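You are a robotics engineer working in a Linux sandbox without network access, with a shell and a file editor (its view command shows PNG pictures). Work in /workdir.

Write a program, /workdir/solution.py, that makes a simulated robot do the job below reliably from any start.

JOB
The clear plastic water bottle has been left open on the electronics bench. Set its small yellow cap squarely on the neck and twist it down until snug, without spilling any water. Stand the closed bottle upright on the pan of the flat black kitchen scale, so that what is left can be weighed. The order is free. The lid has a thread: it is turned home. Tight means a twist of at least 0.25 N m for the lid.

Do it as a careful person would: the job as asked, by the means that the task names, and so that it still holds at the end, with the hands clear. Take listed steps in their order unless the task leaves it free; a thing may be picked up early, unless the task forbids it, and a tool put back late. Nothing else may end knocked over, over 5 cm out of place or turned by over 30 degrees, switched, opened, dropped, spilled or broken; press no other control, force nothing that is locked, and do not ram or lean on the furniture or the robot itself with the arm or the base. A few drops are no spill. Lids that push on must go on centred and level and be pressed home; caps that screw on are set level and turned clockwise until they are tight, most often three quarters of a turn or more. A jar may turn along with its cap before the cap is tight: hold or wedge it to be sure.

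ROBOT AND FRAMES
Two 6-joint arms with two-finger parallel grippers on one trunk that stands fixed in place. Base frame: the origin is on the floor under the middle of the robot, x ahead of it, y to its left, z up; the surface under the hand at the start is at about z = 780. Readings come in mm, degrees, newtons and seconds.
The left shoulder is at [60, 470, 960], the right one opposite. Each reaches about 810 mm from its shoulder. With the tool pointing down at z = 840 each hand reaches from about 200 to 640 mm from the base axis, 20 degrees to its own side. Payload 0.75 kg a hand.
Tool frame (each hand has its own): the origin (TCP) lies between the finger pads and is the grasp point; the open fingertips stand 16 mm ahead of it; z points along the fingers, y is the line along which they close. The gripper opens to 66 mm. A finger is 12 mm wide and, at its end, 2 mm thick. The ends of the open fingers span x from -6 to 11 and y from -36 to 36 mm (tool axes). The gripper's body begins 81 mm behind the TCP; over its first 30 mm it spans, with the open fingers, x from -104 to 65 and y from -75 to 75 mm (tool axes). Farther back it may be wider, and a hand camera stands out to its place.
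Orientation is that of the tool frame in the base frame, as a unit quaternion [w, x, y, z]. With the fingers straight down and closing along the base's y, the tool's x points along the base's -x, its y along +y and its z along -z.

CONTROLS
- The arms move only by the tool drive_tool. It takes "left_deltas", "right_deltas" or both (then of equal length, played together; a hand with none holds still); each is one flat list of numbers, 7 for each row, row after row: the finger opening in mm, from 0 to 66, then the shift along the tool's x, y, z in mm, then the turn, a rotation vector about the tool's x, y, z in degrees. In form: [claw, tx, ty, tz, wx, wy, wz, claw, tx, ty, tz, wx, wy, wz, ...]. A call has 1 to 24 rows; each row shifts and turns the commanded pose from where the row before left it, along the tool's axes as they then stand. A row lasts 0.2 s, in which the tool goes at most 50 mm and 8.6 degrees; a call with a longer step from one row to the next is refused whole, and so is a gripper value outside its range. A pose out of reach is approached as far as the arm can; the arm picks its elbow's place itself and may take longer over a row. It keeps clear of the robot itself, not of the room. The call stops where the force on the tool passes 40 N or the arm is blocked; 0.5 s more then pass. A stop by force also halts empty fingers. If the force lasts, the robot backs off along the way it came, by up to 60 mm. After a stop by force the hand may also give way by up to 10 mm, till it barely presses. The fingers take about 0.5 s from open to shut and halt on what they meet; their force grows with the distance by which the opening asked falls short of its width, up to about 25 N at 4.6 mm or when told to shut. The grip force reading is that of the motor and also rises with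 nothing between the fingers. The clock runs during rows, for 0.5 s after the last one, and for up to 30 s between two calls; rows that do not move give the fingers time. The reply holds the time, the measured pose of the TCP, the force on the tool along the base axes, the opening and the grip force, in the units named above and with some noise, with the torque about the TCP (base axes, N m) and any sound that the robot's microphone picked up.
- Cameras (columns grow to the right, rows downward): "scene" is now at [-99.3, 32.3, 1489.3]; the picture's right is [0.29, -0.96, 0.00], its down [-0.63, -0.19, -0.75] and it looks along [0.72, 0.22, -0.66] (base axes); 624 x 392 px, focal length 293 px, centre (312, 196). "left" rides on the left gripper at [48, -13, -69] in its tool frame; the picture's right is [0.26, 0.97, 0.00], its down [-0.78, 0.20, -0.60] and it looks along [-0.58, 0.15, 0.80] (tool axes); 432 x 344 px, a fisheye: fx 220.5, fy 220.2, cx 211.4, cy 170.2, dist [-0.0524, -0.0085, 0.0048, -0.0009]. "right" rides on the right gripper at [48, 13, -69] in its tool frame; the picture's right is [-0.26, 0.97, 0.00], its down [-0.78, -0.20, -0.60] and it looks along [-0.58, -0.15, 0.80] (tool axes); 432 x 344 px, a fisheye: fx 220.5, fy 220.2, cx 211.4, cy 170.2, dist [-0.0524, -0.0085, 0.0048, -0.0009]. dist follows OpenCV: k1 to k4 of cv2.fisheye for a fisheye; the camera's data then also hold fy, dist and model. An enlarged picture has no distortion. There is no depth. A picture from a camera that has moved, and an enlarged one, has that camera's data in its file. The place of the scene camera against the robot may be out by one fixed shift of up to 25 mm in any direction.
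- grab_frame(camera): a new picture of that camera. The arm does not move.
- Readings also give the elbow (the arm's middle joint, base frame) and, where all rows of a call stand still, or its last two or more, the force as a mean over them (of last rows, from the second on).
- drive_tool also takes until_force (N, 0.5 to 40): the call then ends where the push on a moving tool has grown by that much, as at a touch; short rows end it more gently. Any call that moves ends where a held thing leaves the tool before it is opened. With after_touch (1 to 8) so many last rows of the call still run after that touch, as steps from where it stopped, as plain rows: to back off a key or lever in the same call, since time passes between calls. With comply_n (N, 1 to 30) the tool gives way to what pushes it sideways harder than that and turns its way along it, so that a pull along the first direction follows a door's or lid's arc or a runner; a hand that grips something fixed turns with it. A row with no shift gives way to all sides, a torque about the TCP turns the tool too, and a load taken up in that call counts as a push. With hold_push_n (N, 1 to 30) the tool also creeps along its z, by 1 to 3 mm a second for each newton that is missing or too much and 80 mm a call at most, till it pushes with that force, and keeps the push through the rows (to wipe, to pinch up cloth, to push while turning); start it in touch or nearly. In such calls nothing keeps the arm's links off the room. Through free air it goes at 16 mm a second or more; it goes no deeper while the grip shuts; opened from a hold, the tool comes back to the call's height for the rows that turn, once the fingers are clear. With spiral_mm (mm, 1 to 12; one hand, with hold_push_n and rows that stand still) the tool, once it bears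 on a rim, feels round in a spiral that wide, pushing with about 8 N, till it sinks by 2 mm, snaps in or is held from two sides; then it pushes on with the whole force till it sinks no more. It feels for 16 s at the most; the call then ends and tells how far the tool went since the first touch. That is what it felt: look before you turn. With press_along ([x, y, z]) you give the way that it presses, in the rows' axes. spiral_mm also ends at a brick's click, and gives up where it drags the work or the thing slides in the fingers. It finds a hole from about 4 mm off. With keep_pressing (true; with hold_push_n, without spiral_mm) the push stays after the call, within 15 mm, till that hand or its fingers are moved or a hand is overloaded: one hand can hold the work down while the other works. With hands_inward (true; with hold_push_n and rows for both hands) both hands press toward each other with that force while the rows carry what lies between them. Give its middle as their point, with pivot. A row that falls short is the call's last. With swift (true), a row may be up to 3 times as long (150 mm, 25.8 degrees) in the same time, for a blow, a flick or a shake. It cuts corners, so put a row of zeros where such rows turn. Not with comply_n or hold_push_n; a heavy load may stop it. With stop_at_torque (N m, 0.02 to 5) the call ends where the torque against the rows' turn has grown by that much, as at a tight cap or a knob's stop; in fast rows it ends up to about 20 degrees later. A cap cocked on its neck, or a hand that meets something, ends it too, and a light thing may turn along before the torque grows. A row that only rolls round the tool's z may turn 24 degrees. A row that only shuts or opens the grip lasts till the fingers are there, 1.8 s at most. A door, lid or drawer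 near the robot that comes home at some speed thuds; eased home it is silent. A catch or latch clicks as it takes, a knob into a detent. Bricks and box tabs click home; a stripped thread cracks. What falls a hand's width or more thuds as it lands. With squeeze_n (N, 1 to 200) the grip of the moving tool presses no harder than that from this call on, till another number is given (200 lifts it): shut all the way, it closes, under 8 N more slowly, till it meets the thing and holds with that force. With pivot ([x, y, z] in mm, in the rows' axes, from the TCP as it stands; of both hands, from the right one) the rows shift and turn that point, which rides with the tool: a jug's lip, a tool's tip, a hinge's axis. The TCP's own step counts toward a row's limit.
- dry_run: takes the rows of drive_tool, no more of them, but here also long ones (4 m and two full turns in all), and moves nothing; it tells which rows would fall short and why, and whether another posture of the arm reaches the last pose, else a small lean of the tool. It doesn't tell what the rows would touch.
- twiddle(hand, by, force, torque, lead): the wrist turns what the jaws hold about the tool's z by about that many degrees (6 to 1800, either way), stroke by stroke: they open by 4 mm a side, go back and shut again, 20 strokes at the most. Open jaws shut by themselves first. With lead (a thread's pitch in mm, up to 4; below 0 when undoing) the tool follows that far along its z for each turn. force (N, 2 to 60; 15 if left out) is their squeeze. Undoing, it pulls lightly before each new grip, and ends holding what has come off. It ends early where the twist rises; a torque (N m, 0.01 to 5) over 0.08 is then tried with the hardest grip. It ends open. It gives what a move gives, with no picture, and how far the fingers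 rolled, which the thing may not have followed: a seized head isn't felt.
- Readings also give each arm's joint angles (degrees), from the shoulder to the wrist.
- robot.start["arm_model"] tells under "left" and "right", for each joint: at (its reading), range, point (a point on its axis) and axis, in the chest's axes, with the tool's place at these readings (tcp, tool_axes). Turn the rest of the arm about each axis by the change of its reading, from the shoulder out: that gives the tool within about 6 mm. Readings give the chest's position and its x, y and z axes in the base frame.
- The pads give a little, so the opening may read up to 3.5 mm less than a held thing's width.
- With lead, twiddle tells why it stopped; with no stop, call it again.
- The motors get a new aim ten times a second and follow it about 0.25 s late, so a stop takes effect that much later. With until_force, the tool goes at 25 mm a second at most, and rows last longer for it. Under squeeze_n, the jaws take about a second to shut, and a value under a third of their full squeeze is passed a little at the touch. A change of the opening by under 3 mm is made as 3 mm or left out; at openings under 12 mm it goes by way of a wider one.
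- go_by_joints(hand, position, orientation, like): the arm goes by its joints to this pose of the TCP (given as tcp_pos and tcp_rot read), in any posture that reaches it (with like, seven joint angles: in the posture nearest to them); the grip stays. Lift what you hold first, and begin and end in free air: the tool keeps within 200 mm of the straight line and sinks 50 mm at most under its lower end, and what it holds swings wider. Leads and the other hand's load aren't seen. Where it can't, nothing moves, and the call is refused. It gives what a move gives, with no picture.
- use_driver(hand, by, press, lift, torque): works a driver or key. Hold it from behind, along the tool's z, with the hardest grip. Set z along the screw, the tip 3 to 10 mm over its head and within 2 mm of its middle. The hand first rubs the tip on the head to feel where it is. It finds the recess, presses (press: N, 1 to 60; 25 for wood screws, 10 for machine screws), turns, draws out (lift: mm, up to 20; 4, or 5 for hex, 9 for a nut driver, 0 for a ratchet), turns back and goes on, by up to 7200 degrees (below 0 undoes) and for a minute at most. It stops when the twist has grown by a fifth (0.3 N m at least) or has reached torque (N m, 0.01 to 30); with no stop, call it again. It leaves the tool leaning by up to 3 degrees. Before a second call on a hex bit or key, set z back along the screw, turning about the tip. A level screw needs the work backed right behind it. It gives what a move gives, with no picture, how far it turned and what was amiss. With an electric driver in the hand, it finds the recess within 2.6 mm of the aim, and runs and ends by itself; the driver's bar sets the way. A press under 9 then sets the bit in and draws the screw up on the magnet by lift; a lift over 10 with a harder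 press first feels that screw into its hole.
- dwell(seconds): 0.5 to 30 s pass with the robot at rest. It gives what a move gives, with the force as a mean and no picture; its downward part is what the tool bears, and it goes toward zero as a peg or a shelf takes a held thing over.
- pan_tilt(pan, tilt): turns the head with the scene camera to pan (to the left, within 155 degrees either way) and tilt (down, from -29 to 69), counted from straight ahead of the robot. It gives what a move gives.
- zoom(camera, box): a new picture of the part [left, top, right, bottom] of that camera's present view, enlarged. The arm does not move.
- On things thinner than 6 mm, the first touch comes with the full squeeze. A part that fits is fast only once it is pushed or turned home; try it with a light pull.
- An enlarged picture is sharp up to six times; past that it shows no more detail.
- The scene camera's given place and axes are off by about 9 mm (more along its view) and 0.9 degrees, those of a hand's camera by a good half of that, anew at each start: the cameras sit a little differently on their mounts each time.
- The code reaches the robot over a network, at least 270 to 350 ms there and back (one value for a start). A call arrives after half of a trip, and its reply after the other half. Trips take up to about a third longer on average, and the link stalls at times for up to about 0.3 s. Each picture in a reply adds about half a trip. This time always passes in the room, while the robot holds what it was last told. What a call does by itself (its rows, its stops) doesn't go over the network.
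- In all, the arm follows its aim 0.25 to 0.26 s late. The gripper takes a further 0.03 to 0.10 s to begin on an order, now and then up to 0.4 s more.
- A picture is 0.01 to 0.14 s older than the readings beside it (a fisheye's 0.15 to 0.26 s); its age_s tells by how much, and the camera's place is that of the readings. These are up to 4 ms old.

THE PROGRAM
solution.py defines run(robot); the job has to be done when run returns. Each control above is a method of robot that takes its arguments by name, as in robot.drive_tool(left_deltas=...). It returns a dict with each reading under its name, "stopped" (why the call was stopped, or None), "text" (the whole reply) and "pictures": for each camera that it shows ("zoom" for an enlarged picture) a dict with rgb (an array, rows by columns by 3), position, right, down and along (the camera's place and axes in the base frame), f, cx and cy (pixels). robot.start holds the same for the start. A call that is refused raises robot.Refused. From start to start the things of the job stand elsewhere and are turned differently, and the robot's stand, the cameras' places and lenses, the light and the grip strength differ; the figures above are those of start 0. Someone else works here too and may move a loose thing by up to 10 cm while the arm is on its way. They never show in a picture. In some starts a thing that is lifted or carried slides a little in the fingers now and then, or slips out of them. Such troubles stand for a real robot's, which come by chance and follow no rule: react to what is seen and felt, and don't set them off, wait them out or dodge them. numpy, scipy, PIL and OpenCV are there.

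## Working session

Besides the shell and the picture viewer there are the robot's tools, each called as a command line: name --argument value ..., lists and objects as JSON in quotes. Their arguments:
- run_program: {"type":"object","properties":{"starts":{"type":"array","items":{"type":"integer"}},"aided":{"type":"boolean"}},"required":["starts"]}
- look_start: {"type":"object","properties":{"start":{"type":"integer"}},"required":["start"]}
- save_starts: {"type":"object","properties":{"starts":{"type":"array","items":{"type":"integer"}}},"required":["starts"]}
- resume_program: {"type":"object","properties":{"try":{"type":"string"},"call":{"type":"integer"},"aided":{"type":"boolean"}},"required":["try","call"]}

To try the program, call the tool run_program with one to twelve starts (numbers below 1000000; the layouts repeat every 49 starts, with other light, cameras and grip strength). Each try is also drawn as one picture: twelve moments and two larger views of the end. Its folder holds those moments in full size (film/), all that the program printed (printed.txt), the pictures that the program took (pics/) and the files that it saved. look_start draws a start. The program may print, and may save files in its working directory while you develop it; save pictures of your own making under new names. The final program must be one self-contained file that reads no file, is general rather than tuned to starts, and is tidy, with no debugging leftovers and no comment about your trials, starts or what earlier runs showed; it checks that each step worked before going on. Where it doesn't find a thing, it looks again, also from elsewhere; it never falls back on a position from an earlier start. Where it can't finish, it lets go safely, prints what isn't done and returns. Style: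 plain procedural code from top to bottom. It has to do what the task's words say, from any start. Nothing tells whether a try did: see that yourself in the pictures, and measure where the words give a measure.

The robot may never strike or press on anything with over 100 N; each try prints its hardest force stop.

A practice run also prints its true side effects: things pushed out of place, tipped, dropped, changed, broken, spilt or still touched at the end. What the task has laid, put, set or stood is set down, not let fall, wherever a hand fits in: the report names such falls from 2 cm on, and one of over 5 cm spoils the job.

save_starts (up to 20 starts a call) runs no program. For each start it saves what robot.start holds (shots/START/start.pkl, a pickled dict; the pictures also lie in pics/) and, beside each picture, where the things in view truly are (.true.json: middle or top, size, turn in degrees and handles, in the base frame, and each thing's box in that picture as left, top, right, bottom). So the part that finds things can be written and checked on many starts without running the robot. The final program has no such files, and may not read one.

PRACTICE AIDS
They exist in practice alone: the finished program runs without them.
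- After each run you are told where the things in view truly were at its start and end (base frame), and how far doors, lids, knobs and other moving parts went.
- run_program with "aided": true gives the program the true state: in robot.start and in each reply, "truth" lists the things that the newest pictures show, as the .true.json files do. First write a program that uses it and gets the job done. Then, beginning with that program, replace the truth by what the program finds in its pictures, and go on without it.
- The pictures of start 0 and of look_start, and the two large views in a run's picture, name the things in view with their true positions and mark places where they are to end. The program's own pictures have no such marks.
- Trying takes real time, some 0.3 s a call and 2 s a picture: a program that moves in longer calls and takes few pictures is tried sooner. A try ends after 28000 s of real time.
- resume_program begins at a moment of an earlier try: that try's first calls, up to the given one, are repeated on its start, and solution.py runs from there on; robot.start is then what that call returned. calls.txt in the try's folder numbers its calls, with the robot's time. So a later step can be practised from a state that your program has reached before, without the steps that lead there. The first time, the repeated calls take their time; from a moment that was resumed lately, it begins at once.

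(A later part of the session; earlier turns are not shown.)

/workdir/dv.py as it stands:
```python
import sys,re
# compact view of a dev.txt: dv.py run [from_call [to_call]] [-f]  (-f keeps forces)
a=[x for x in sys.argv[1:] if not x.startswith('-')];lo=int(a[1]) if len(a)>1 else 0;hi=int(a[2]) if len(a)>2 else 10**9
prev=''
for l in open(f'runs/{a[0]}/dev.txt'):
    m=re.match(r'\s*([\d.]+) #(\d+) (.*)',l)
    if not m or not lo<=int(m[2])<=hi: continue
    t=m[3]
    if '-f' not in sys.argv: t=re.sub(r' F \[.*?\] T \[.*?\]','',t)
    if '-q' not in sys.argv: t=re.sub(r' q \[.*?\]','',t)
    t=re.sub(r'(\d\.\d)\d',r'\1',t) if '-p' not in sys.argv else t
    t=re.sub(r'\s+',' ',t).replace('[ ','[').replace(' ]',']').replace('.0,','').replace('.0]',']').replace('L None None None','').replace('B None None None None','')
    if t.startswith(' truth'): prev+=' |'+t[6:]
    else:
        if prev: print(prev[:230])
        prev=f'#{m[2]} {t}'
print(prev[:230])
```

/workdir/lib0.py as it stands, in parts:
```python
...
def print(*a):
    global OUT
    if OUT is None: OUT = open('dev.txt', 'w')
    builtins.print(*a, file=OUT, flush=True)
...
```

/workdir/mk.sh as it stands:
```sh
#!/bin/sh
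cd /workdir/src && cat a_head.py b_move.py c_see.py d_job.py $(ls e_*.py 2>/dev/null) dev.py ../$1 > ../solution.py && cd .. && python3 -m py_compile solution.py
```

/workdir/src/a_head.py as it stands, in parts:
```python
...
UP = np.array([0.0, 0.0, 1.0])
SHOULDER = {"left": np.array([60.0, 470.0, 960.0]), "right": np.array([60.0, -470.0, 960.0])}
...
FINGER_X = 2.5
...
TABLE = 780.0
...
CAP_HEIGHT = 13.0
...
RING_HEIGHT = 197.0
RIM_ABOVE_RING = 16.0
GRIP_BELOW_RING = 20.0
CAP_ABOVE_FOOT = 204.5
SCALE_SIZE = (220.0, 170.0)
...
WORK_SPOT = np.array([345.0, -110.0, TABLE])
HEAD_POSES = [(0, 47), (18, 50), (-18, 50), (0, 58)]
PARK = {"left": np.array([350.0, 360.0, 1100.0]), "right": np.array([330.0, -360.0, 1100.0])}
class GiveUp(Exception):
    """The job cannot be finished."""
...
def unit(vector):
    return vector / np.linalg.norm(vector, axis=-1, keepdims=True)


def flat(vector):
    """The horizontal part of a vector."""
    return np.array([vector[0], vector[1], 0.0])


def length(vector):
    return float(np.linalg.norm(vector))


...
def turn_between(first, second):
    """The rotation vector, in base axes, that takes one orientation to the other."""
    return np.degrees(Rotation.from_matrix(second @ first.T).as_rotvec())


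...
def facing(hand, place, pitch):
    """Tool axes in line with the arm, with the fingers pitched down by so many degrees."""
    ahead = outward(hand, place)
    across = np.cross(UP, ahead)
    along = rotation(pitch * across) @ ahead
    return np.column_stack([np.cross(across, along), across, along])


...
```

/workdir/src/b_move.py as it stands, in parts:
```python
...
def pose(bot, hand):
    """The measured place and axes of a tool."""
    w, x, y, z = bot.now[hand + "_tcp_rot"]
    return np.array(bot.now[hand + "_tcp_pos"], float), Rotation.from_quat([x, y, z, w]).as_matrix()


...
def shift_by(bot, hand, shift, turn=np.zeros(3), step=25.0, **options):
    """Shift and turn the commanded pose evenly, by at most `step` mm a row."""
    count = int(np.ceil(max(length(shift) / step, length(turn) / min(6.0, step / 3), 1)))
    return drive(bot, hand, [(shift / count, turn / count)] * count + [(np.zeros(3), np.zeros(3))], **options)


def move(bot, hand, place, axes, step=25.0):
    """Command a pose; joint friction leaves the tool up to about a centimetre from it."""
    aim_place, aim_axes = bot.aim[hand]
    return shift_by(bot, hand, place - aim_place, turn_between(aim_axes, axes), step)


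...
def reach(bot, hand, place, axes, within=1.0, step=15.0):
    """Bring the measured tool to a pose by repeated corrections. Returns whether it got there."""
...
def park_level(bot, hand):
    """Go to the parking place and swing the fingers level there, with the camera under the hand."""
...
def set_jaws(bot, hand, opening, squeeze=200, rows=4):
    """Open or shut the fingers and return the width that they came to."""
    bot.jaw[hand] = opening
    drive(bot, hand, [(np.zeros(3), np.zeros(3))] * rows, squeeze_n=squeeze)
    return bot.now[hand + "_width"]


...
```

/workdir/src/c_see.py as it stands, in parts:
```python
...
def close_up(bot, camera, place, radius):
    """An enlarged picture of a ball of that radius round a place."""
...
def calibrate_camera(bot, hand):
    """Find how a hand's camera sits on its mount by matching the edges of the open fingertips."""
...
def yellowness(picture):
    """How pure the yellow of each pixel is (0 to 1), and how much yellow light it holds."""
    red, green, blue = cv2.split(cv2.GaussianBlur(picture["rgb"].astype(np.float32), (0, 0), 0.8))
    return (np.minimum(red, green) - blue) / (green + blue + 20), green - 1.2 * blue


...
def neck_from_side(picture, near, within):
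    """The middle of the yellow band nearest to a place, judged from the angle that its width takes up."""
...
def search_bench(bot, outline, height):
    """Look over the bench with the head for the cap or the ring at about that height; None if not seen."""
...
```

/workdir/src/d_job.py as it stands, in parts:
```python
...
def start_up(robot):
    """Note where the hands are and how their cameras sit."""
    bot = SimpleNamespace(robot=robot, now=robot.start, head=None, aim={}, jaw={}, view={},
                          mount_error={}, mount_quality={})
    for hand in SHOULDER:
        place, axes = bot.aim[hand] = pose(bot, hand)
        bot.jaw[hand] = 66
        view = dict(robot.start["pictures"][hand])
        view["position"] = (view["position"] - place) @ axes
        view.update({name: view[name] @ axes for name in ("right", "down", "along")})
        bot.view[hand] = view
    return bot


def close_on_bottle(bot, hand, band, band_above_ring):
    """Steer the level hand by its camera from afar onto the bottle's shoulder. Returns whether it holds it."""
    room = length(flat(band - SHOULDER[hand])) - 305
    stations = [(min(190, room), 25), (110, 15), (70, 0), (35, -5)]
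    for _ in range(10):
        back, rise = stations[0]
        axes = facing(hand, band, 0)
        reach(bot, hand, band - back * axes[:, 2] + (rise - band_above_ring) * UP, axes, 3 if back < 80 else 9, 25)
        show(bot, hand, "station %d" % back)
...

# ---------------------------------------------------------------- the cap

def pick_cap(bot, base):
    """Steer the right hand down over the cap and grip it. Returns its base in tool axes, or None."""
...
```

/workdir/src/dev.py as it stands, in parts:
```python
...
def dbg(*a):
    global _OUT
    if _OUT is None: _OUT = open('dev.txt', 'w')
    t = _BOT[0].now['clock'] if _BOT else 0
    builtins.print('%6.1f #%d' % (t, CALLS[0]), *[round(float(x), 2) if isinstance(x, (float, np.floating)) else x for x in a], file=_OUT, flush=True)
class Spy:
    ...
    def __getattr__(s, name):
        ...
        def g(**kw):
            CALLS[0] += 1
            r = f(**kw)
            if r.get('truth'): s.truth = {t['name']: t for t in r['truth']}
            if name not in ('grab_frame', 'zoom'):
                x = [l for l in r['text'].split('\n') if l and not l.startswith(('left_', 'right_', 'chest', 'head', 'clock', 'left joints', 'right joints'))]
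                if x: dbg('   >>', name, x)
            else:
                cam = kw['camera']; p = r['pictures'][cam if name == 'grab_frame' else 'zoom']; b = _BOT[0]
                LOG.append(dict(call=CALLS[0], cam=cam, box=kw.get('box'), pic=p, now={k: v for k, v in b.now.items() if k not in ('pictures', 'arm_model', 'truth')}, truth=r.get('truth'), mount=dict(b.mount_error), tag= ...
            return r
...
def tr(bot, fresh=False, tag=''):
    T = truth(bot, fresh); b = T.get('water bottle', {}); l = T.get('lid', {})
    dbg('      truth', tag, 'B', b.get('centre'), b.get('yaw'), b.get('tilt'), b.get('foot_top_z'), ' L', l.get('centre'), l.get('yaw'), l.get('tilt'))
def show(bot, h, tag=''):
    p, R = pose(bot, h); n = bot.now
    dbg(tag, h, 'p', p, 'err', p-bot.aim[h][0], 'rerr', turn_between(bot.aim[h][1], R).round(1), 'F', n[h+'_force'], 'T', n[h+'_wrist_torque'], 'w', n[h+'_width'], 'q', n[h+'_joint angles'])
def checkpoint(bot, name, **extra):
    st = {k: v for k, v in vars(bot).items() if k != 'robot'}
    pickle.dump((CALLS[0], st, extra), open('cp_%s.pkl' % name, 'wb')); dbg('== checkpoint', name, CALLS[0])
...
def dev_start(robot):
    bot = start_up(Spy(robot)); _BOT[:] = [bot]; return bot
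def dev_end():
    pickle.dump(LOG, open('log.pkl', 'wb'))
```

View /workdir/view/m.png

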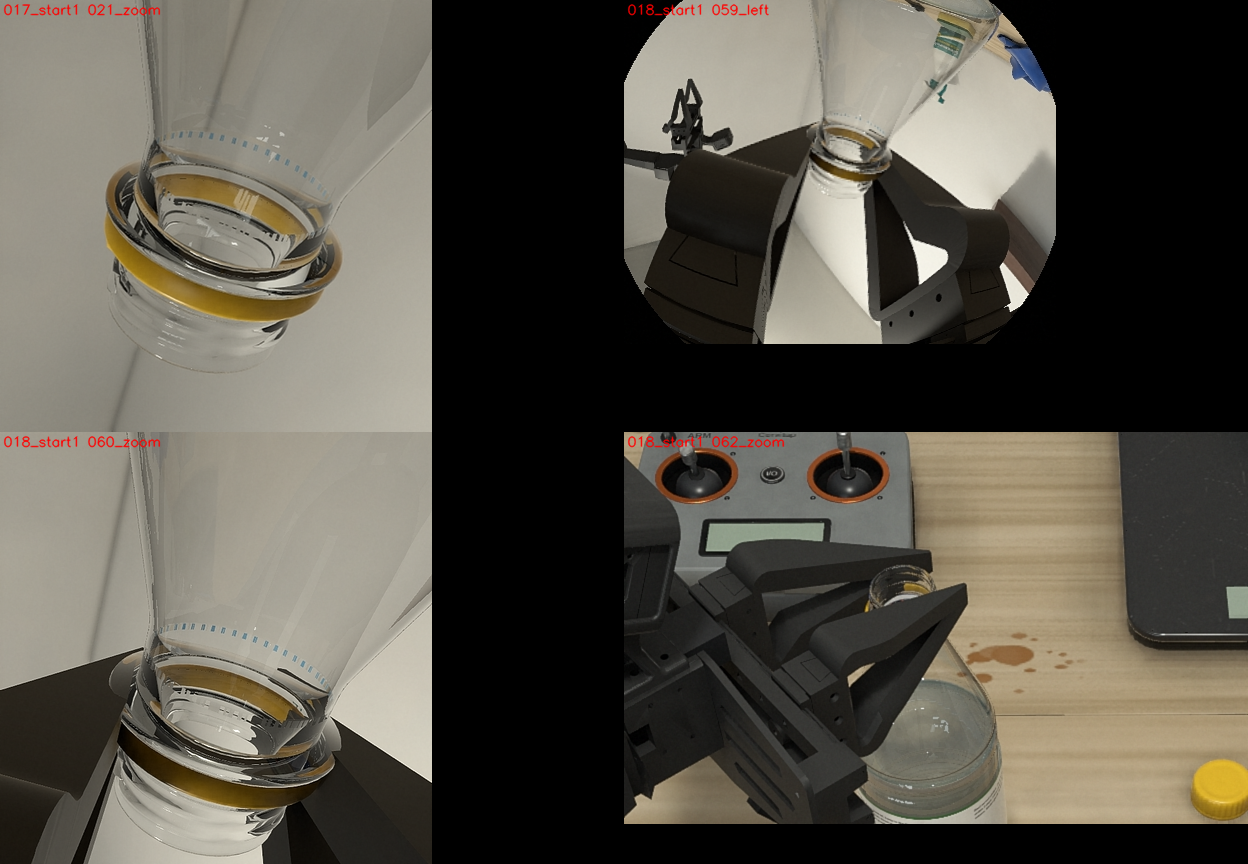

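```bash
cd /workdir && python3 - <<'EOF'
import pickle
for r in ('017_start0','017_start1'):
    L=pickle.load(open(f'runs/{r}/log.pkl','rb'))
    print(r,[(l['call'],l['now']['left_width'],l['now']['left_gripper_force'],l['now']['right_width'],l['now']['right_gripper_force']) for l in L if l['call']>20][::4][:12])
EOF
python3 dv.py 017_start1 19 52 -f| grep -E "lift|carry|gripped" | cut -c1-170; python3 dv.py 017_start0 19 300 -f| grep -E "lift|carry|gripped" | cut -c1-190 | head -16; cat runs/017_start1/printed.txt | head
```

```text
017_start0 [(23, 32.5, 24.6, 66.0, 0.1), (76, 32.1, 24.2, 66.0, 0.0), (86, 32.1, 23.7, 66.0, 0.1), (146, 32.0, 23.4, 30.6, 23.9)]
017_start1 [(23, 31.0, 32.3, 65.9, 0.0), (29, 31.0, 32.7, 65.9, 0.0), (34, 31.0, 31.9, 65.9, 0.1), (137, 23.4, 33.2, 65.9, 0.1), (145, 23.4, 32.7, 65.9, 0.2), (157, 23.4, 32.9, 65.9, 0.1)]
#21 gripped left p [371.2 -75.5 962.5] err [-1.0 2.0 -9.5] rerr [1.3 0.6 0.2] F [-4.9, 9.4, 2.9] T [-0.2, -0.1, 0] w 31.0 | B [374 -65 887] 104.0 0 [780 993] 
#36 lift left p [371.6 -76.6 962.5] err [-0.6 0.9 -19.5] rerr [1.7 0.8 0.] F [-0.9, 1.7, -3.4] T [-0.3, -0.2, 0] w 31.0 | B [374 -66 887] 104.0 0 [780 993] L [450 -100 78
#38 lift left p [371.8 -76.7 962.6] err [-0.4 0.7 -29.4] rerr [2.5 1.2 0.1] F [-0.4, -0.3, -7.5] T [-0.3, -0.1, 0] w 31.0 | B [374 -66 887] 104.0 0 [780 993] L [450 -100 
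#40 lift left p [371.8 -76.5 967.8] err [-0.3 0.7 -34.2] rerr [3.2 1.5 0.1] F [4.2, -7.1, -10.5] T [-0.2, -0.1, 0] w 27.4 | B [373 -66 887] 106.0 0 [780 993] L [450 -100 
#42 lift left p [371.7 -76.6 974.] err [-0.3 0.5 -38] rerr [3.4 1.7 0.1] F [1.1, -0.6, -9.7] T [-0.4, -0.2, -0] w 23.4 | B [373 -66 887] 107.0 1 [780 994] L [450 -100 786
#44 lift left p [371.3 -76.7 986.8] err [-0.7 0.2 -35.2] rerr [3.5 1.7 0.1] F [-1.3, 0.3, -3.6] T [-0.3, -0.3, 0] w 22.0 | B [372 -67 887] 107.0 1 [780 994] L [450 -100 7
#46 carry left p [374.1 -23.4 987.4] err [-0.1 -3.0 -32.4] rerr [3. 2.1 -0.2] F [9 -15.2, -4.2] T [0.3, 0.2, 0] w 21.6 | B [375 -17 887] 109.0 3 [779 996] L [450 -100 786
#48 carry left p [376.5 34.9 987.] err [0.3 -2.5 -30] rerr [3.1 2.2 -0.2] F [10 -14.4, -5.8] T [0.3, 0.2, -0] w 21.6 | B [378 42 887] 113.0 2 [780 995] L [450 -100 786] -
#50 carry left p [377.9 92.8 996.2] err [-0.0 -2.2 -18.4] rerr [1.8 1.3 -0.2] F [8.2, -11.8, -8.6] T [0.2, 0.2, -0] w 22.7 | B [382 94 888] 117.0 3 [779 996] L [450 -100 
#52 carry left p [379.1 147.9 994.7] err [-0.9 -4.3 -8.3] rerr [0.1 1.5 -0.6] F [6.2, -10.9, -2.9] T [-0 0.4, 0] w 23.0
#21 gripped left p [480.7 55.9 962.5] err [-1.3 0.3 -9.3] rerr [0.9 0.9 -0.] F [-1.9, 4 1.5] T [-0.1, -0.2, -0] w 32.5 | B [463 44 887] 108.0 1 [780 994] L [450 -100 786] -90.0 0
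#25 lift left p [480.7 55.2 962.5] err [-1.3 -0.3 -19.3] rerr [1.4 1.2 0.1] F [-0.8, 1.7, -4.5] T [-0.2, -0.4, -0] w 32.5 | B [463 43 887] 108.0 1 [780 994] L [450 -100 786] -90.0 0
#27 lift left p [480.6 54.9 962.5] err [-1.4 -1. -29.3] rerr [2.2 2. -0.1] F [5 -7.3, -10.9] T [-0.3, -0.3, 0.1] w 32.5 | B [463 43 887] 108.0 0 [780 993] L [450 -100 786] -90.0 0
#29 lift left p [480.8 55.4 962.7] err [-1.2 -1. -39.1] rerr [2.9 3. -0.1] F [6.7, -8.8, -16.2] T [-0.3, -0.3, 0] w 32.5 | B [463 44 887] 108.0 1 [780 994] L [450 -100 786] -90.0 0
#31 lift left p [481.7 56.8 969.5] err [-0.3 0.1 -42.3] rerr [3.2 3.4 0.] F [4.6, -4.2, -14.4] T [0.1, 0 -0] w 32.5 | B [465 44 894] 108.0 1 [787 1001] L [450 -100 786] -90.0 0
#33 lift left p [480.7 55.7 979.4] err [-0.8 -0.5 -42.4] rerr [3.3 3.4 -0.3] F [4.1, -4.1, -15.3] T [-0.2, -0.1, 0] w 32.5 | B [464 43 904] 108.0 1 [797 1011] L [450 -100 786] -90.0 0
#35 lift left p [481.7 57.1 983.7] err [0.1 0.8 -43.2] rerr [3.2 3.5 0.1] F [4.5, -2.3, -15.5] T [-0 -0.1, -0] w 32.5 | B [466 44 908] 108.0 2 [801 1015] L [450 -100 786] -90.0 0
#37 carry left p [449.2 86.2 993.1] err [1.5 -1.0 -34.6] rerr [2.9 2.9 -0.] F [11.6, -10.9, -12.7] T [0.3, 0.3, -0] w 32.5 | B [433 73 917] 108.0 2 [810 1025] L [450 -100 786] -90.0 0
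#39 carry left p [414.3 118.2 989.2] err [1.2 -0.9 -29.9] rerr [2.7 2.7 0.1] F [10.5, -10.8, -13.8] T [0.3, 0.3, -0] w 32.5 | B [398 105 914] 107.0 2 [806 1021] L [450 -100 786] -90.0 0
#41 carry left p [379.9 150. 989.6] err [1.1 -0.9 -24.8] rerr [2.5 2.4 0.] F [10.8, -7.9, -14.5] T [0.4, 0.3, -0.1] w 32.5 | B [364 137 914] 107.0 2 [807 1022] L [450 -100 786] -90.0 0
#99 gripped right p [450.9 -98.3 797.7] err [0.8 2.2 3.5] rerr [0.6 0.1 -0.] F [-3.8, -3.2, 4.8] T [0 -0.2, 0] w 30.8 | B [364 136 887] 107.0 2 [779 995] L [448 -99 787] -89.0 0
#106 lift left p [380.3 149.5 962.8] err [1.5 -1.4 -5.6] rerr [0.4 0.2 -0.2] F [2.2, -5.1, -5.4] T [-0.3, -0.3, 0] w 32.1 | B [364 135 887] 107.0 2 [779 995] L [340 -193 1059] -89.0 2
#108 lift left p [378.8 150.1 963.1] err [0.2 -1.1 -15.3] rerr [1.3 1.3 -0.3] F [4.3, -6.6, -13.1] T [-0.3, -0.3, 0] w 32.1 | B [363 136 887] 107.0 2 [780 995] L [340 -192 1059] -89.0 2
#110 lift left p [379.9 151.2 964.8] err [0.8 -0.0 -23.6] rerr [2.2 2.4 -0.1] F [4.7, -7 -19.1] T [-0.3, -0.2, 0] w 32.1 | B [364 137 889] 107.0 2 [782 997] L [340 -192 1060] -89.0 2
#112 lift left p [379.5 151.3 972.7] err [0.4 0.5 -25.7] rerr [2.5 2.5 -0.] F [5.3, -2.5, -17] T [0 -0 -0.1] w 32.1 | B [365 136 899] 107.0 3 [790 1007] L [340 -192 1061] -89.0 2
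#114 lift left p [379.4 151.4 981.6] err [0.1 1.2 -26.8] rerr [2.7 2.6 0.] F [3.9, -1.4, -16.2] T [0.3, 0.3, -0] w 32.1 | B [365 136 906] 107.0 3 [797 1014] L [340 -192 1061] -89.0 1
Traceback (most recent call last):
  File "solution.py", line 681, in run
    ring, _, sr = fit_yellow(pic, ring_outline, ring, UP, 3); r5, ra, sr5 = fit_yellow(pic, ring_outline, ring, UP, 5)
                  ~~~~~~~~~~^^^^^^^^^^^^^^^^^^^^^^^^^^^^^^^^
  File "solution.py", line 329, in fit_yellow
    points, normals = outline(picture, centre, axis)
```

```bash
cd /workdir && python3 dv.py 017_start1 130 400 -f| grep -E "lift|carry|lower" | sed 's/rerr.*F/F/; s/T \[[^]]*\]//; s/ L \[.*//' | cut -c1-170 | head -24
```

```text
#130 lower left p [387.4 163. 988.9] err [-1.2 1.4 19.2] F [-7.3, 7.8, 20.6]  w 23.4 | B [391 134 888] 127.0 20 [772 1003]
#132 lower left p [387.5 163.3 988.8] err [-1.1 1.7 23.1] F [-7.2, 8.6, 24.9]  w 23.4 | B [391 135 888] 127.0 20 [772 1003]
#166 lift left p [391. 161.8 988.9] err [2.4 0.2 13.2] F [4.2, -3.2, 2.5]  w 23.4 | B [393 133 888] 127.0 20 [772 1003]
#168 lift left p [390.3 162. 988.9] err [2.5 -0.3 3.2] F [7.2, -5.5, -6.9]  w 23.4 | B [392 134 888] 126.0 21 [772 1003]
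#170 lift left p [387.7 160.8 989.2] err [0.4 -2.1 -6.5] F [3.3, -5.6, -7.1]  w 23.4 | B [391 133 888] 126.0 20 [773 1003]
#172 lift left p [388.8 162.1 992.8] err [0.7 -2. -12.9] F [5.8, -5.7, -18]  w 23.0 | B [393 140 889] 126.0 16 [774 1003]
#174 lift left p [388.7 162.3 998.] err [0.4 -2.3 -17.7] F [5.5, -5.3, -16.6]  w 22.3 | B [387 158 890] 126.0 7 [779 1001]
#176 lift left p [388.3 162.9 1008.6] err [-0.3 -2.2 -17.1] F [1.1, -2.4, -15.4]  w 22.3 | B [388 157 900] 126.0 7 [789 1012]
#178 carry left p [379. 112.8 1005.4] err [-0.9 2.2 -22.3] F [0 3.1, -16.7]  w 22.3 | B [373 123 895] 121.0 4 [785 1005]
#180 carry left p [369.5 58.7 1026.5] err [-1.9 3.8 -6.4] F [-7.9, 13 -1.6]  w 22.3 | B [367 66 915] 116.0 3 [807 1024]
#182 carry left p [362. 2.4 1010.5] err [-1.2 3.8 -6.5] F [-7.5, 14 -1.8]  w 22.3 | B [359 13 899] 112.0 4 [790 1008]
#184 carry left p [353.8 -54. 1008.8] err [-0.9 3.6 -8.3] F [-8.8, 15.9, -1.1]  w 22.3 | B [351 -44 897] 109.0 4 [788 1006]
#186 carry left p [344.5 -110.7 1007.7] err [-1.4 2.9 -11.2] F [-8.5, 19.4, -1.5]  w 22.3 | B [341 -101 896] 105.0 4 [786 1005]
#188 lower left p [344.6 -111.5 1003.1] err [-1.3 2.1 -11.8] F [-6.4, 15.1, 0.7]  w 22.3 | B [341 -101 891] 105.0 4 [781 1001]
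#190 lower left p [344.7 -112. 1001.9] err [-1.2 1.6 -9.] F [-4.1, 8.4, 0]  w 22.3 | B [342 -102 890] 105.0 4 [780 999]
#192 lower left p [345. -112.5 1000.] err [-0.9 1.1 -6.9] F [-3.7, 10.5, 3.4]  w 22.3 | B [342 -103 888] 105.0 4 [778 997]
#194 lower left p [345. -112.8 1000.] err [-0.9 0.8 -2.9] F [-1.5, 3.7, 3.4]  w 22.3 | B [342 -103 888] 105.0 4 [778 997]
#196 lower left p [345. -113. 1000.] err [-0.9 0.6 1.1] F [-2.1, 4.8, 5.5]  w 22.3 | B [342 -103 888] 105.0 4 [778 997]
```

```bash
cd /workdir && python3 - <<'EOF'
s=open('src/d_job.py').read()
a=s.index('def close_on_bottle'); b=s.index('# ---------------------------------------------------------------- the cap')
new='''def close_on_bottle(bot, hand, band, stations):
    """Steer the level hand by its camera onto the bottle's shoulder, by way of (back, rise) stations.

    `band` is where the yellow ring, or the cap on it, is thought to be. Returns whether the bottle is held.
    """
    band_above_ring = CAP_ABOVE_FOOT + CAP_HEIGHT / 2 - RING_HEIGHT if bot.capped else 0
    for _ in range(10):
        back, rise = stations[0]
        if back:
            axes = facing(hand, band, 0)
            reach(bot, hand, band - back * axes[:, 2] + (rise - band_above_ring) * UP, axes, 3 if back < 80 else 9, 25)
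            calibrate_camera(bot, hand)
        show(bot, hand, "station %d" % back)
        seen = neck_from_side(close_up(bot, hand, band, 28 + back / 4), band, 25 + back / 4)
        if seen is None:
            seen = neck_from_side(close_up(bot, hand, band, 130), band, 170)
        if seen is None:
            return False
        tr(bot); dbg("seen", seen, seen - band)
        if length(flat(seen - band)) < 12 + back / 3:
            stations = stations[1:]
        else:
            if back < 70:
                back_off(bot, hand, 70 - back)
            stations = BOTTLE_STATIONS
        band = seen
        if not stations:
            break
    else:
        return False
    axes = facing(hand, band, 0)
    reach(bot, hand, band - (GRIP_BELOW_RING + band_above_ring) * UP - FINGER_X * axes[:, 0], axes, 1.5, 8)
    show(bot, hand, "at bottle")
    set_jaws(bot, hand, 0, squeeze=8, rows=8)
    width = set_jaws(bot, hand, 0)
    show(bot, hand, "gripped"); tr(bot, True)
    return 26 < width < 39


def back_off(bot, hand, distance=110):
    """Open a level hand and draw it straight back from the bottle."""
    set_jaws(bot, hand, 66)
    place, axes = pose(bot, hand)
    shift_by(bot, hand, -distance * unit(flat(axes[:, 2])), step=12)


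def grip_bottle(bot, hand):
    """Find the bottle and take hold of it from the side, trying again if it has been moved or is missed."""
    for _ in range(4):
        if bot.capped:
            band = search_bench(bot, cap_outline, TABLE + CAP_ABOVE_FOOT)
        else:
            band = search_bench(bot, ring_outline, TABLE + RING_HEIGHT)
        dbg("bottle in scene", band); tr(bot)
        if band is not None:
            room = length(flat(band - SHOULDER[hand])) - 305
            if close_on_bottle(bot, hand, band + bot.capped * CAP_HEIGHT / 2 * UP, [(min(190, room), 25)] + BOTTLE_STATIONS):
                return
            back_off(bot, hand)
        move(bot, hand, PARK[hand], facing(hand, PARK[hand], 0))
    raise GiveUp("the bottle could not be found and gripped")


def renew_grip(bot, hand):
    """Let the standing bottle right itself between the fingers, and take it anew."""
    for opening in (bot.now[hand + "_width"] + 7, bot.now[hand + "_width"] + 16, 66):
        set_jaws(bot, hand, min(opening, 66))
    if not close_on_bottle(bot, hand, pose(bot, hand)[0] + 10 * UP, [(0, 0)]):
        back_off(bot, hand)
        move(bot, hand, PARK[hand], facing(hand, PARK[hand], 0))
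        grip_bottle(bot, hand)


def carry(bot, hand, target, leg):
    """Take the held bottle to a place of the tool in short legs, keeping it upright.

    Returns False as soon as it slides in the fingers, which then close further on its tapered shoulder.
    """
    for _ in range(60):
        place, axes = pose(bot, hand)
        way = target - place
        if length(flat(way)) < 3 and abs(way[2]) < 5:
            return True
        shift = flat(way) * min(1, leg / max(length(flat(way)), 1)) + np.clip(way[2], -10, 10) * UP
        upright = facing(hand, place + shift, 0) @ bot.grip_tilt
        ran = shift_by(bot, hand, shift, 0.7 * turn_between(axes, upright), step=6)
        show(bot, hand, "carry"); tr(bot, True)
        if not ran or bot.now[hand + "_width"] < bot.grip_width - 2:
            shift_by(bot, hand, -flat(shift) / 2, step=4)
            return False
    return False


def lift(bot, hand, rise):
    """Raise the bottle, which has just been gripped, straight up. Returns whether it came along."""
    place, axes = pose(bot, hand)
    bot.grip_width = bot.now[hand + "_width"]
    bot.grip_tilt = facing(hand, place, 0).T @ axes
    return carry(bot, hand, place + rise * UP, 3)


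def set_down(bot, hand):
    """Lower the held bottle until it stands: the hand then stays put while its aim sinks below it."""
    heights = []
    for _ in range(40):
        heights.append(pose(bot, hand)[0][2])
        if len(heights) > 2 and heights[-3] - heights[-1] < 1.5 and heights[-1] > bot.aim[hand][0][2] + 2:
            return
        if not shift_by(bot, hand, -4 * UP, step=2):
            return
        show(bot, hand, "lower"); tr(bot, True)


def shift_bottle(bot, spot):
    """Stand the open bottle on another spot of the bench with the left hand, which keeps hold of it."""
    for _ in range(6):
        height = pose(bot, "left")[0][2] + CARRY_HEIGHT
        if lift(bot, "left", CARRY_HEIGHT):
            carry(bot, "left", flat(spot) + height * UP, 25)
        set_down(bot, "left")
        renew_grip(bot, "left")
        if length(flat(pose(bot, "left")[0] - spot)) < 20:
            return
    raise GiveUp("the bottle kept sliding in the fingers")


'''
s=s[:a]+new+s[b:]
s=s.replace("head=None, aim={}","head=None, capped=False, aim={}")
open('src/d_job.py','w').write(s)
h=open('src/a_head.py').read()
h=h.replace("HEAD_POSES =","CARRY_HEIGHT = 22.0\nBOTTLE_STATIONS = [(110, 15), (70, 0), (35, -5)]\nHEAD_POSES =")
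open('src/a_head.py','w').write(h)
d=open('src/dev.py').read()
d=d.replace("'left joints', 'right joints'))]","'left joints', 'right joints', 'stops so far'))]")
open('src/dev.py','w').write(d)
EOF
cat > e14.py <<'EOF'
def run(robot):
  bot = dev_start(robot)
  try:
    move(bot, "right", PARK["right"], facing("right", PARK["right"], 90), step=45)
    park_level(bot, "left")
    grip_bottle(bot, "left")
    checkpoint(bot, "held")
    cap = search_bench(bot, cap_outline, TABLE); dbg("cap in scene", cap)
    bottle = pose(bot, "left")[0]
    if cap is None or bottle[1] - cap[1] < 190:
        shift_bottle(bot, np.array([380, 150, TABLE]))
        cap = search_bench(bot, cap_outline, TABLE); dbg("cap in scene", cap)
    checkpoint(bot, "clear", cap=cap)
    held = pick_cap(bot, cap)
    shift_by(bot, "right", 60 * UP, step=10); show(bot, "right", "up"); tr(bot, True)
    P = np.array([340., -230, 1080]); move(bot, "right", P, facing("right", P, 90)); show(bot, "right", "wait"); tr(bot, True)
    shift_bottle(bot, WORK_SPOT)
    checkpoint(bot, "ready", held=held)
    ring = flat(pose(bot, "left")[0]) + (TABLE + RING_HEIGHT) * UP
    R = facing("right", ring, 90)
    for up, dx in ((70, -25), (45, -10), (25, 0)):
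        reach(bot, "right", ring + (RIM_ABOVE_RING + up) * UP - R @ held + dx * R[:, 0], R, 2, 8)
        show(bot, "right", "over %d" % up); bot.tag = 'over'
        P, A = pose(bot, "right"); cap = P + A @ held
        pic = close_up(bot, "right", ring + 12 * UP, 40); tr(bot)
  finally:
    dev_end()
EOF
./mk.sh e14.py
```

```text
(no output)
```

run_program --starts '[0,1,2,3]' --aided true

```text
start 0: the program ran to its end; ended at 228 s after 183 calls; force stops 0; side effects: bottle is still touched; bottle/cap is still touched; picture: runs/019_start0/film.png
truly, at the start (base frame, mm): water bottle middle [462.0, 43.0, 886.0], turned 107.0 degrees; kitchen scale pan top [675.0, -140.0, 798.0], turned -90.0 degrees; lid middle [450.0, -100.0, 786.0], turned -90.0 degrees
truly, at the end (base frame, mm): water bottle middle [325.0, -114.0, 887.0], turned 90.0 degrees; lid middle [346.0, -112.0, 1025.0], turned -83.0 degrees; kitchen scale tare button middle [571.0, -195.0, 799.0], slid to -0.0 (shut 0.0, open 2.0); kitchen scale middle [657.0, -140.0, 789.0], turned -90.0 degrees; radio transmitter middle [649.0, 140.0, 800.0], turned -90.0 degrees
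truly, parts that move: kitchen scale tare button slides from 0 (shut) to 2 (open) mm: -0 at the start, -0 to -0 on the way, -0 at the end; throttle stick turns from 0 (shut) to 48 (open) degrees: -0 at the start, -0 to -0 on the way, -0 at the end; arming switch turns from 0 (shut) to 40 (open) degrees: -0 at the start, -0 to -0 on the way, -0 at the end; pitch stick turns from 0 (shut) to 24 (open) degrees: -0 at the start, -0 to -0 on the way, -0 at the end; radio power key slides from 0 (shut) to 2 (open) mm: -0 at the start, -0 to -0 on the way, -0 at the end

start 1: the program crashed; ended at 337 s after 266 calls; force stops 0; side effects: bottle is still touched; picture: runs/019_start1/film.png
truly, at the start (base frame, mm): water bottle middle [373.0, -65.0, 886.0], turned 104.0 degrees; kitchen scale pan top [675.0, -140.0, 798.0], turned -90.0 degrees; lid middle [450.0, -100.0, 786.0], turned -90.0 degrees; kitchen scale tare button middle [571.0, -195.0, 799.0], slid to -0.0 (shut 0.0, open 2.0)
truly, at the end (base frame, mm): water bottle middle [374.0, -81.0, 887.0], turned 106.0 degrees; kitchen scale pan top [675.0, -140.0, 798.0], turned -90.0 degrees; kitchen scale middle [657.0, -140.0, 789.0], turned -90.0 degrees; radio transmitter middle [649.0, 140.0, 800.0], turned -90.0 degrees
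truly, parts that move: kitchen scale tare button slides from 0 (shut) to 2 (open) mm: -0 at the start, -0 to -0 on the way, -0 at the end; throttle stick turns from 0 (shut) to 48 (open) degrees: -0 at the start, -0 to -0 on the way, -0 at the end; pitch stick turns from 0 (shut) to 24 (open) degrees: -0 at the start, -0 to -0 on the way, -0 at the end; radio power key slides from 0 (shut) to 2 (open) mm: -0 at the start, -0 to -0 on the way, -0 at the end; arming switch turns from 0 (shut) to 40 (open) degrees: -0 at the start, -0 to -0 on the way, -0 at the end
Traceback (most recent call last):
  File "solution.py", line 685, in run
    shift_bottle(bot, np.array([380, 150, TABLE]))
    ~~~~~~~~~~~~^^^^^^^^^^^^^^^^^^^^^^^^^^^^^^^^^^
  File "solution.py", line 579, in shift_bottle
    raise GiveUp("the bottle kept sliding in the fingers")
<run_path>.GiveUp: the bottle kept sliding in the fingers

start 2: the program ran to its end; ended at 270 s after 224 calls; force stops 0; side effects: bottle is still touched; bottle/cap is still touched; picture: runs/019_start2/film.png
truly, at the start (base frame, mm): water bottle middle [451.0, -53.0, 886.0], turned 20.0 degrees; kitchen scale pan top [675.0, -190.0, 798.0], turned -90.0 degrees; lid middle [450.0, -150.0, 786.0], turned -90.0 degrees
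truly, at the end (base frame, mm): water bottle middle [339.0, -115.0, 887.0], turned 10.0 degrees; lid middle [342.0, -117.0, 1029.0], turned -81.0 degrees; kitchen scale tare button middle [571.0, -245.0, 799.0], slid to -0.0 (shut 0.0, open 2.0); kitchen scale middle [657.0, -190.0, 789.0], turned -90.0 degrees; radio transmitter middle [649.0, 90.0, 800.0], turned -90.0 degrees
truly, parts that move: kitchen scale tare button slides from 0 (shut) to 2 (open) mm: -0 at the start, -0 to -0 on the way, -0 at the end; throttle stick turns from 0 (shut) to 48 (open) degrees: -0 at the start, -0 to -0 on the way, -0 at the end; pitch stick turns from 0 (shut) to 24 (open) degrees: -0 at the start, -0 to -0 on the way, -0 at the end; radio power key slides from 0 (shut) to 2 (open) mm: -0 at the start, -0 to -0 on the way, -0 at the end; arming switch turns from 0 (shut) to 40 (open) degrees: -0 at the start, -0 to -0 on the way, -0 at the end

start 3: the program crashed; ended at 354 s after 260 calls; force stops 0; side effects: bottle is still touched; picture: runs/019_start3/film.png
truly, at the start (base frame, mm): water bottle middle [414.0, 30.0, 886.0], turned 16.0 degrees; kitchen scale pan top [675.0, -190.0, 798.0], turned -90.0 degrees; lid middle [450.0, -150.0, 786.0], turned -90.0 degrees
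truly, at the end (base frame, mm): water bottle middle [397.0, -8.0, 887.0], turned 21.0 degrees; kitchen scale pan top [675.0, -190.0, 798.0], turned -90.0 degrees; lid middle [450.0, -150.0, 786.0], turned -90.0 degrees; radio transmitter middle [649.0, 90.0, 800.0], turned -90.0 degrees; kitchen scale middle [657.0, -190.0, 789.0], turned -90.0 degrees
truly, parts that move: kitchen scale tare button slides from 0 (shut) to 2 (open) mm: -0 at the start, -0 to -0 on the way, -0 at the end; throttle stick turns from 0 (shut) to 48 (open) degrees: -0 at the start, -0 to -0 on the way, -0 at the end; radio power key slides from 0 (shut) to 2 (open) mm: -0 at the start, -0 to -0 on the way, -0 at the end; pitch stick turns from 0 (shut) to 24 (open) degrees: -0 at the start, -0 to -0 on the way, -0 at the end; arming switch turns from 0 (shut) to 40 (open) degrees: -0 at the start, -0 to -0 on the way, -0 at the end
Traceback (most recent call last):
  File "solution.py", line 685, in run
    shift_bottle(bot, np.array([380, 150, TABLE]))
    ~~~~~~~~~~~~^^^^^^^^^^^^^^^^^^^^^^^^^^^^^^^^^^
  File "solution.py", line 579, in shift_bottle
    raise GiveUp("the bottle kept sliding in the fingers")
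<run_path>.GiveUp: the bottle kept sliding in the fingers
```

```bash
cd /workdir && f(){ python3 dv.py $1 $2 $3 -f| grep -E "carry|gripped" | sed 's/rerr.*F/F/; s/T \[[^]]*\]//; s/ L \[.*//; s/left p//' | cut -c1-150; }; f 019_start3 0 130 | head -24; echo; f 019_start1 0 130 | head -12
```

```text
#24 gripped  [415.6 30.9 972.5] err [-0.2 -0.7 -4.8] F [-1.9, 0.1, 4.1]  w 31.5 | B [414 30 887] 16.0 0 [780 993]
#28 carry  [415.7 31. 972.6] err [-0.1 -0.6 -14.7] F [4 -6.5, -4.9]  w 31.5 | B [414 30 887] 16.0 0 [780 993]
#30 carry  [416.1 31.7 972.7] err [0.3 0.2 -24.6] F [2.6, -1.8, -9.9]  w 31.3 | B [414 31 887] 17.0 0 [780 993]
#32 carry  [415.8 31.2 976.2] err [0.5 0.5 -31.1] F [5.5, -5.5, -11.8]  w 28.6 | B [414 31 887] 20.0 0 [780 993]
#57 gripped  [409.7 35. 966.6] err [0.4 1.6 -9.5] F [2.6, -1.2, 0.3]  w 36.8 | B [412 29 887] 23.0 0 [780 993]
#59 carry  [409.3 34.7 966.9] err [0.0 1.3 -19.2] F [2.7, -4.1, -7.4]  w 36.7 | B [412 29 887] 23.0 0 [780 993]
#61 carry  [409.4 35. 967.3] err [-0.2 1.3 -28.8] F [3.2, -3.4, -12.6]  w 36.7 | B [412 29 887] 23.0 0 [780 993]
#63 carry  [409. 34.4 976.9] err [-0.9 0.7 -29.2] F [2.1, -1.1, -11.9]  w 29.0 | B [411 29 887] 19.0 1 [780 994]
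#89 gripped  [405.8 27.4 969.2] err [-1.5 1.7 -20.1] F [-0.5, 0 0]  w 34.2 | B [407 23 887] 17.0 0 [780 993]
#91 carry  [406.1 27.5 969.6] err [-1.2 1.8 -29.7] F [-0.2, -1.1, -9.1]  w 33.9 | B [407 23 887] 17.0 0 [780 993]
#93 carry  [406.4 27.3 976.4] err [-0.6 1.7 -32.9] F [-0.1, -1.3, -11.1]  w 29.2 | B [407 23 887] 15.0 0 [780 993]
#126 gripped  [404.5 16.8 972.3] err [-0.1 1.0 -7.7] F [-2.3, 3.7, 4.5]  w 31.5 | B [403 16 887] 16.0 0 [780 993]
#128 carry  [404.6 16.6 972.3] err [-0.0 0.8 -17.7] F [-1.4, 3.6, -5.2]  w 31.5 | B [403 16 887] 16.0 0 [780 993]
#130 carry  [404.6 16.4 972.6] err [0.0 0.4 -27.4] F [2.4, -2.3, -10.4]  w 31.2

#21 gripped  [371.5 -76.3 962.2] err [-1.3 2.2 -10.2] F [-5 9.4, 3.3]  w 31.3 | B [373 -65 887] 104.0 0 [780 993] 
#37 carry  [372.2 -77.4 962.7] err [-0.6 1.1 -19.7] F [-1.1, 2 -3.7]  w 31.0 | B [374 -66 887] 105.0 0 [780 993]
#39 carry  [372.2 -77.5 962.7] err [-0.4 0.7 -29.7] F [4.1, -7.3, -8.7]  w 31.0 | B [373 -66 887] 105.0 0 [780 993]
#41 carry  [372.1 -77.3 967.2] err [-0.3 0.5 -35.2] F [4.3, -7.8, -9.4]  w 27.7 | B [373 -66 887] 106.0 0 [780 993]
#71 gripped  [366.4 -72.9 960.7] err [-0.9 0.9 -27.1] F [1.4, -2.9, -1.7]  w 33.1 | B [372 -67 887] 106.0 0 [780 993] 
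#73 carry  [366.8 -73.2 965.2] err [-0.5 0.6 -32.6] F [1.7, -3.3, -8.2]  w 29.9 | B [371 -67 887] 106.0 0 [780 994] 
#104 gripped  [369.9 -79.3 969.7] err [0.3 -0.1 -25.8] F [4.9, -10.1, -0.2]  w 25.9 | B [371 -67 887] 107.0 0 [780 993] 
#124 gripped  [369.8 -78.6 960.5] err [-0.8 1.6 -12.2] F [-2.7, 4.2, 2.3]  w 32.4 | B [372 -68 887] 107.0 0 [780 993] 
#126 carry  [370. -78.7 960.5] err [-0.6 1.5 -22.2] F [-2 1.8, -5]  w 32.4 | B [372 -68 887] 107.0 0 [780 993] 
#128 carry  [370.1 -78.7 960.8] err [-0.3 1.4 -31.9] F [2.7, -4.2, -8]  w 32.0 | B [372 -68 887] 107.0 0 [780 993] 
#130 carry  [370.4 -78.8 965.9] err [0.2 1.2 -36.8] F [2.5, -2.9, -10.8]  w 28.4
```

```bash
cd /workdir && python3 dv.py 019_start3 33 90 | sed 's/ L \[.*//; s/left p//' | cut -c1-150 | grep -v "band [0-9]\{2,3\} " | head -50
```

```text
 | B [414 31 887] 20.0 0 [780 993]
#35 lower  [415.8 31.6 978.8] err [0.2 0.5 -24.5] rerr [2.5 1.7 0.] w 26.7 | B [414 31 887] 22.0 0 [780 993]
#37 lower  [415.5 31.6 980.3] err [-0.0 0.5 -19.] rerr [2.1 1.5 -0.1] w 25.7 | B [414 31 887] 22.0 0 [780 993]
#39 lower  [415.3 31.8 982.6] err [-0.2 0.7 -12.7] rerr [1.6 1. -0.1] w 24.1 | B [414 31 887] 23.0 0 [780 993]
#41 lower  [414.8 32.5 983.1] err [-0.7 1.4 -8.2] rerr [1.2 0.7 0.1] w 23.8 | B [413 31 887] 23.0 1 [780 994]
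#43 lower  [414.5 32.5 983.2] err [-1.0 1.4 -4.1] rerr [0.8 0.3 0.] w 23.8 | B [413 31 887] 23.0 1 [780 994]
#45 lower  [414.5 32.4 983.2] err [-1.0 1.3 -0.1] rerr [0.4 -0.1 0.] w 23.8 | B [413 31 887] 23.0 1 [780 994]
#47 lower  [414.6 32.1 983.1] err [-0.9 1. 3.8] rerr [-0.1 -0.5 -0.] w 23.8 | B [413 31 887] 23.0 1 [780 994]
#51 station 0  [414.3 32. 974.3] err [-1.2 0.9 -5.] rerr [0.5 0.3 -0.1] w 65.8
#52 band 4380 [409.6 34.1 984.1]
#52 seen [409.6 34.1 984.1] [-4.7 2.1 -0.2]
#55 at bottle  [409.3 34.1 966.4] err [0.0 0.7 -9.7] rerr [1. 0.7 0.1] w 65.8
#57 gripped  [409.7 35. 966.6] err [0.4 1.6 -9.5] rerr [0.8 0.9 0.4] w 36.8 | B [412 29 887] 23.0 0 [780 993]
#59 carry  [409.3 34.7 966.9] err [0.0 1.3 -19.2] rerr [1.4 1.2 0.1] w 36.7 | B [412 29 887] 23.0 0 [780 993]
#61 carry  [409.4 35. 967.3] err [-0.2 1.3 -28.8] rerr [2.6 1.9 -0.1] w 36.7 | B [412 29 887] 23.0 0 [780 993]
#63 carry  [409. 34.4 976.9] err [-0.9 0.7 -29.2] rerr [2.7 2.1 0.1] w 29.0 | B [411 29 887] 19.0 1 [780 994]
#66 lower  [408.9 34.3 978.5] err [-0.8 0.6 -23.6] rerr [2.5 2. 0.1] w 27.9 | B [411 29 887] 17.0 1 [780 994]
#68 lower  [409.2 34.6 982.4] err [-0.5 0.9 -15.7] rerr [1.6 1.1 0.1] w 25.0 | B [411 29 887] 17.0 1 [780 994]
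#70 lower  [409.3 34.5 983.4] err [-0.4 0.8 -10.7] rerr [1.4 0.9 0.2] w 24.4 | B [409 28 887] 17.0 2 [779 995]
#72 lower  [409.3 34.4 983.4] err [-0.4 0.7 -6.7] rerr [1. 0.6 0.2] w 24.4 | B [409 27 887] 17.0 2 [779 995]
#74 lower  [409.3 34.3 983.4] err [-0.4 0.6 -2.7] rerr [0.6 0.2 0.2] w 24.3 | B [409 27 887] 17.0 2 [779 995]
#76 lower  [409.2 34.1 983.4] err [-0.5 0.4 1.2] rerr [0.4 -0.2 0.1] w 24.3 | B [409 27 887] 17.0 2 [779 995]
#78 lower  [409.1 34. 983.3] err [-0.6 0.3 5.1] rerr [-0.1 -0.7 0.2] w 24.3 | B [409 27 887] 17.0 2 [779 995]
#82 station 0  [408.1 33.5 973.9] err [-1.6 -0.1 -4.2] rerr [0.3 0.4 -0.] w 66.0
#83 band 4010 [404.7 28.3 984.4]
#83 seen [404.7 28.3 984.4] [-3.3 -5.1 0.5]
#87 at bottle  [404.8 27.3 967.] err [-2.5 1.6 -22.3] rerr [2.2 1.7 -0.1] w 66.0
#89 gripped  [405.8 27.4 969.2] err [-1.5 1.7 -20.1] rerr [2.1 1.4 -0.] w 34.2 | B [407 23 887] 17.0 0 [780 993]
```

```bash
cd /workdir && python3 - <<'EOF'
s=open('src/d_job.py').read()
a=s.index('def close_on_bottle'); b=s.index('# ---------------------------------------------------------------- the cap')
new='''def close_on_bottle(bot, hand, band, stations, below_ring):
    """Steer the level hand by its camera onto the bottle, by way of (back, rise) stations, and grip it.

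    `band` is where the yellow ring, or the cap on it, is thought to be. Returns whether the bottle is held.
    """
    band_above_ring = CAP_ABOVE_FOOT + CAP_HEIGHT / 2 - RING_HEIGHT if bot.capped else 0
    for _ in range(10):
        back, rise = stations[0]
        if back:
            axes = facing(hand, band, 0)
            reach(bot, hand, band - back * axes[:, 2] + (rise - band_above_ring) * UP, axes, 3 if back < 80 else 9, 25)
            calibrate_camera(bot, hand)
        show(bot, hand, "station %d" % back)
        seen = neck_from_side(close_up(bot, hand, band, 28 + back / 4), band, 25 + back / 4)
        if seen is None:
            seen = neck_from_side(close_up(bot, hand, band, 130), band, 170)
        if seen is None:
            return False
        tr(bot); dbg("seen", seen, seen - band)
        if length(flat(seen - band)) < 12 + back / 3:
            stations = stations[1:]
        else:
            if back < 70:
                back_off(bot, hand, 70 - back)
            stations = BOTTLE_STATIONS
        band = seen
        if not stations:
            break
    else:
        return False
    axes = facing(hand, band, 0)
    reach(bot, hand, band - (below_ring + band_above_ring) * UP - FINGER_X * axes[:, 0], axes, 1.5, 8)
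    show(bot, hand, "at bottle")
    set_jaws(bot, hand, 0, squeeze=8, rows=8)
    width = set_jaws(bot, hand, 0)
    show(bot, hand, "gripped"); tr(bot, True)
    return width > 18


def back_off(bot, hand, distance=110):
    """Open a level hand and draw it straight back from the bottle."""
    set_jaws(bot, hand, 66)
    place, axes = pose(bot, hand)
    shift_by(bot, hand, -distance * unit(flat(axes[:, 2])), step=12)


def grip_bottle(bot, hand, below_ring):
    """Find the bottle and take hold of it from the side, trying again if it has been moved or is missed."""
    for _ in range(4):
        if bot.capped:
            band = search_bench(bot, cap_outline, TABLE + CAP_ABOVE_FOOT)
        else:
            band = search_bench(bot, ring_outline, TABLE + RING_HEIGHT)
        dbg("bottle in scene", band); tr(bot)
        if band is not None:
            band += bot.capped * CAP_HEIGHT / 2 * UP
            room = length(flat(band - SHOULDER[hand])) - 305
            if close_on_bottle(bot, hand, band, [(min(190, room), 25)] + BOTTLE_STATIONS, below_ring):
                return
            back_off(bot, hand)
        move(bot, hand, PARK[hand], facing(hand, PARK[hand], 0))
    raise GiveUp("the bottle could not be found and gripped")


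def open_gently(bot, hand):
    """Open the fingers in stages, so that a leaning bottle rights itself between them."""
    width = bot.now[hand + "_width"]
    for opening in (width + 7, width + 16, 66):
        set_jaws(bot, hand, min(opening, 66))


def renew_grip(bot, hand, below_ring):
    """Let go of the standing bottle and take it anew."""
    open_gently(bot, hand)
    if not close_on_bottle(bot, hand, pose(bot, hand)[0], [(0, 0)], below_ring):
        back_off(bot, hand)
        move(bot, hand, PARK[hand], facing(hand, PARK[hand], 0))
        grip_bottle(bot, hand, below_ring)


def yellow_in_hand(bot, hand):
    """Where the hand's camera sees the yellow of the held bottle, in mm across its view."""
    place = pose(bot, hand)[0]
    picture = close_up(bot, hand, place, 32)
    pixels = np.argwhere(yellowness(picture)[0] > 0.26)
    dbg("yellow", len(pixels), pixels.mean(0) * length(place - picture["position"]) / picture["f"] if len(pixels) else None)
    return pixels.mean(0) * length(place - picture["position"]) / picture["f"] if len(pixels) else np.zeros(2)


def carry(bot, hand, target):
    """Take the held bottle to a place of the tool in short legs, upright. Returns False once it slides."""
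    for _ in range(40):
        place, axes = pose(bot, hand)
        way = target - place
        if length(flat(way)) < 4 and abs(way[2]) < 5:
            break
        shift = flat(way) * min(1, 40 / max(length(flat(way)), 1)) + np.clip(way[2], -12, 12) * UP
        upright = facing(hand, place + shift, 0) @ bot.grip_tilt
        ran = shift_by(bot, hand, shift, 0.7 * turn_between(axes, upright), step=7)
        show(bot, hand, "carry")
        if not ran or bot.now[hand + "_width"] < 18:
            return False
        slid = length(yellow_in_hand(bot, hand) - bot.grip_mark) > 5
        tr(bot)
        if slid:
            shift_by(bot, hand, -flat(shift) / 2, step=4)
            return False
    return True


def lift(bot, hand, rise):
    """Raise the bottle, which has just been gripped, straight up. Returns whether it came along."""
    place, axes = pose(bot, hand)
    bot.grip_mark = yellow_in_hand(bot, hand)
    bot.grip_tilt = facing(hand, place, 0).T @ axes
    return carry(bot, hand, place + rise * UP)


def set_down(bot, hand):
    """Lower the held bottle until it stands: the hand then stays put while its aim sinks below it."""
    heights = []
    while bot.now[hand + "_width"] > 18 and len(heights) < 40:
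        heights.append(pose(bot, hand)[0][2])
        if len(heights) > 2 and heights[-3] - heights[-1] < 1.5 and heights[-1] > bot.aim[hand][0][2] + 2:
            return
        if not shift_by(bot, hand, -4 * UP, step=2):
            return
        show(bot, hand, "lower")


def shift_bottle(bot, spot, below_ring):
    """Stand the open bottle on another spot with the left hand, which then holds it that far below the ring."""
    for _ in range(6):
        height = pose(bot, "left")[0][2] + CARRY_HEIGHT
        if lift(bot, "left", CARRY_HEIGHT):
            carry(bot, "left", flat(spot) + height * UP)
        set_down(bot, "left"); tr(bot, True)
        arrived = length(flat(pose(bot, "left")[0] - spot)) < 20
        renew_grip(bot, "left", below_ring if arrived else NECK_GRIP)
        if arrived and length(flat(pose(bot, "left")[0] - spot)) < 45:
            return
        if arrived:
            renew_grip(bot, "left", NECK_GRIP)
    raise GiveUp("the bottle kept sliding in the fingers")


'''
s=s[:a]+new+s[b:]
open('src/d_job.py','w').write(s)
h=open('src/a_head.py').read()
h=h.replace("GRIP_BELOW_RING = 20.0\n","").replace("CARRY_HEIGHT = 22.0","NECK_GRIP = 1.0\nSHOULDER_GRIP = 28.0\nCARRY_HEIGHT = 24.0")
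open('src/a_head.py','w').write(h)
e=open('e14.py').read()
e=e.replace('grip_bottle(bot, "left")','grip_bottle(bot, "left", NECK_GRIP)').replace('150, TABLE]))','150, TABLE]), NECK_GRIP)').replace('shift_bottle(bot, WORK_SPOT)','shift_bottle(bot, WORK_SPOT, SHOULDER_GRIP)')
open('e14.py','w').write(e)
EOF
./mk.sh e14.py
```

```text
(no output)
```

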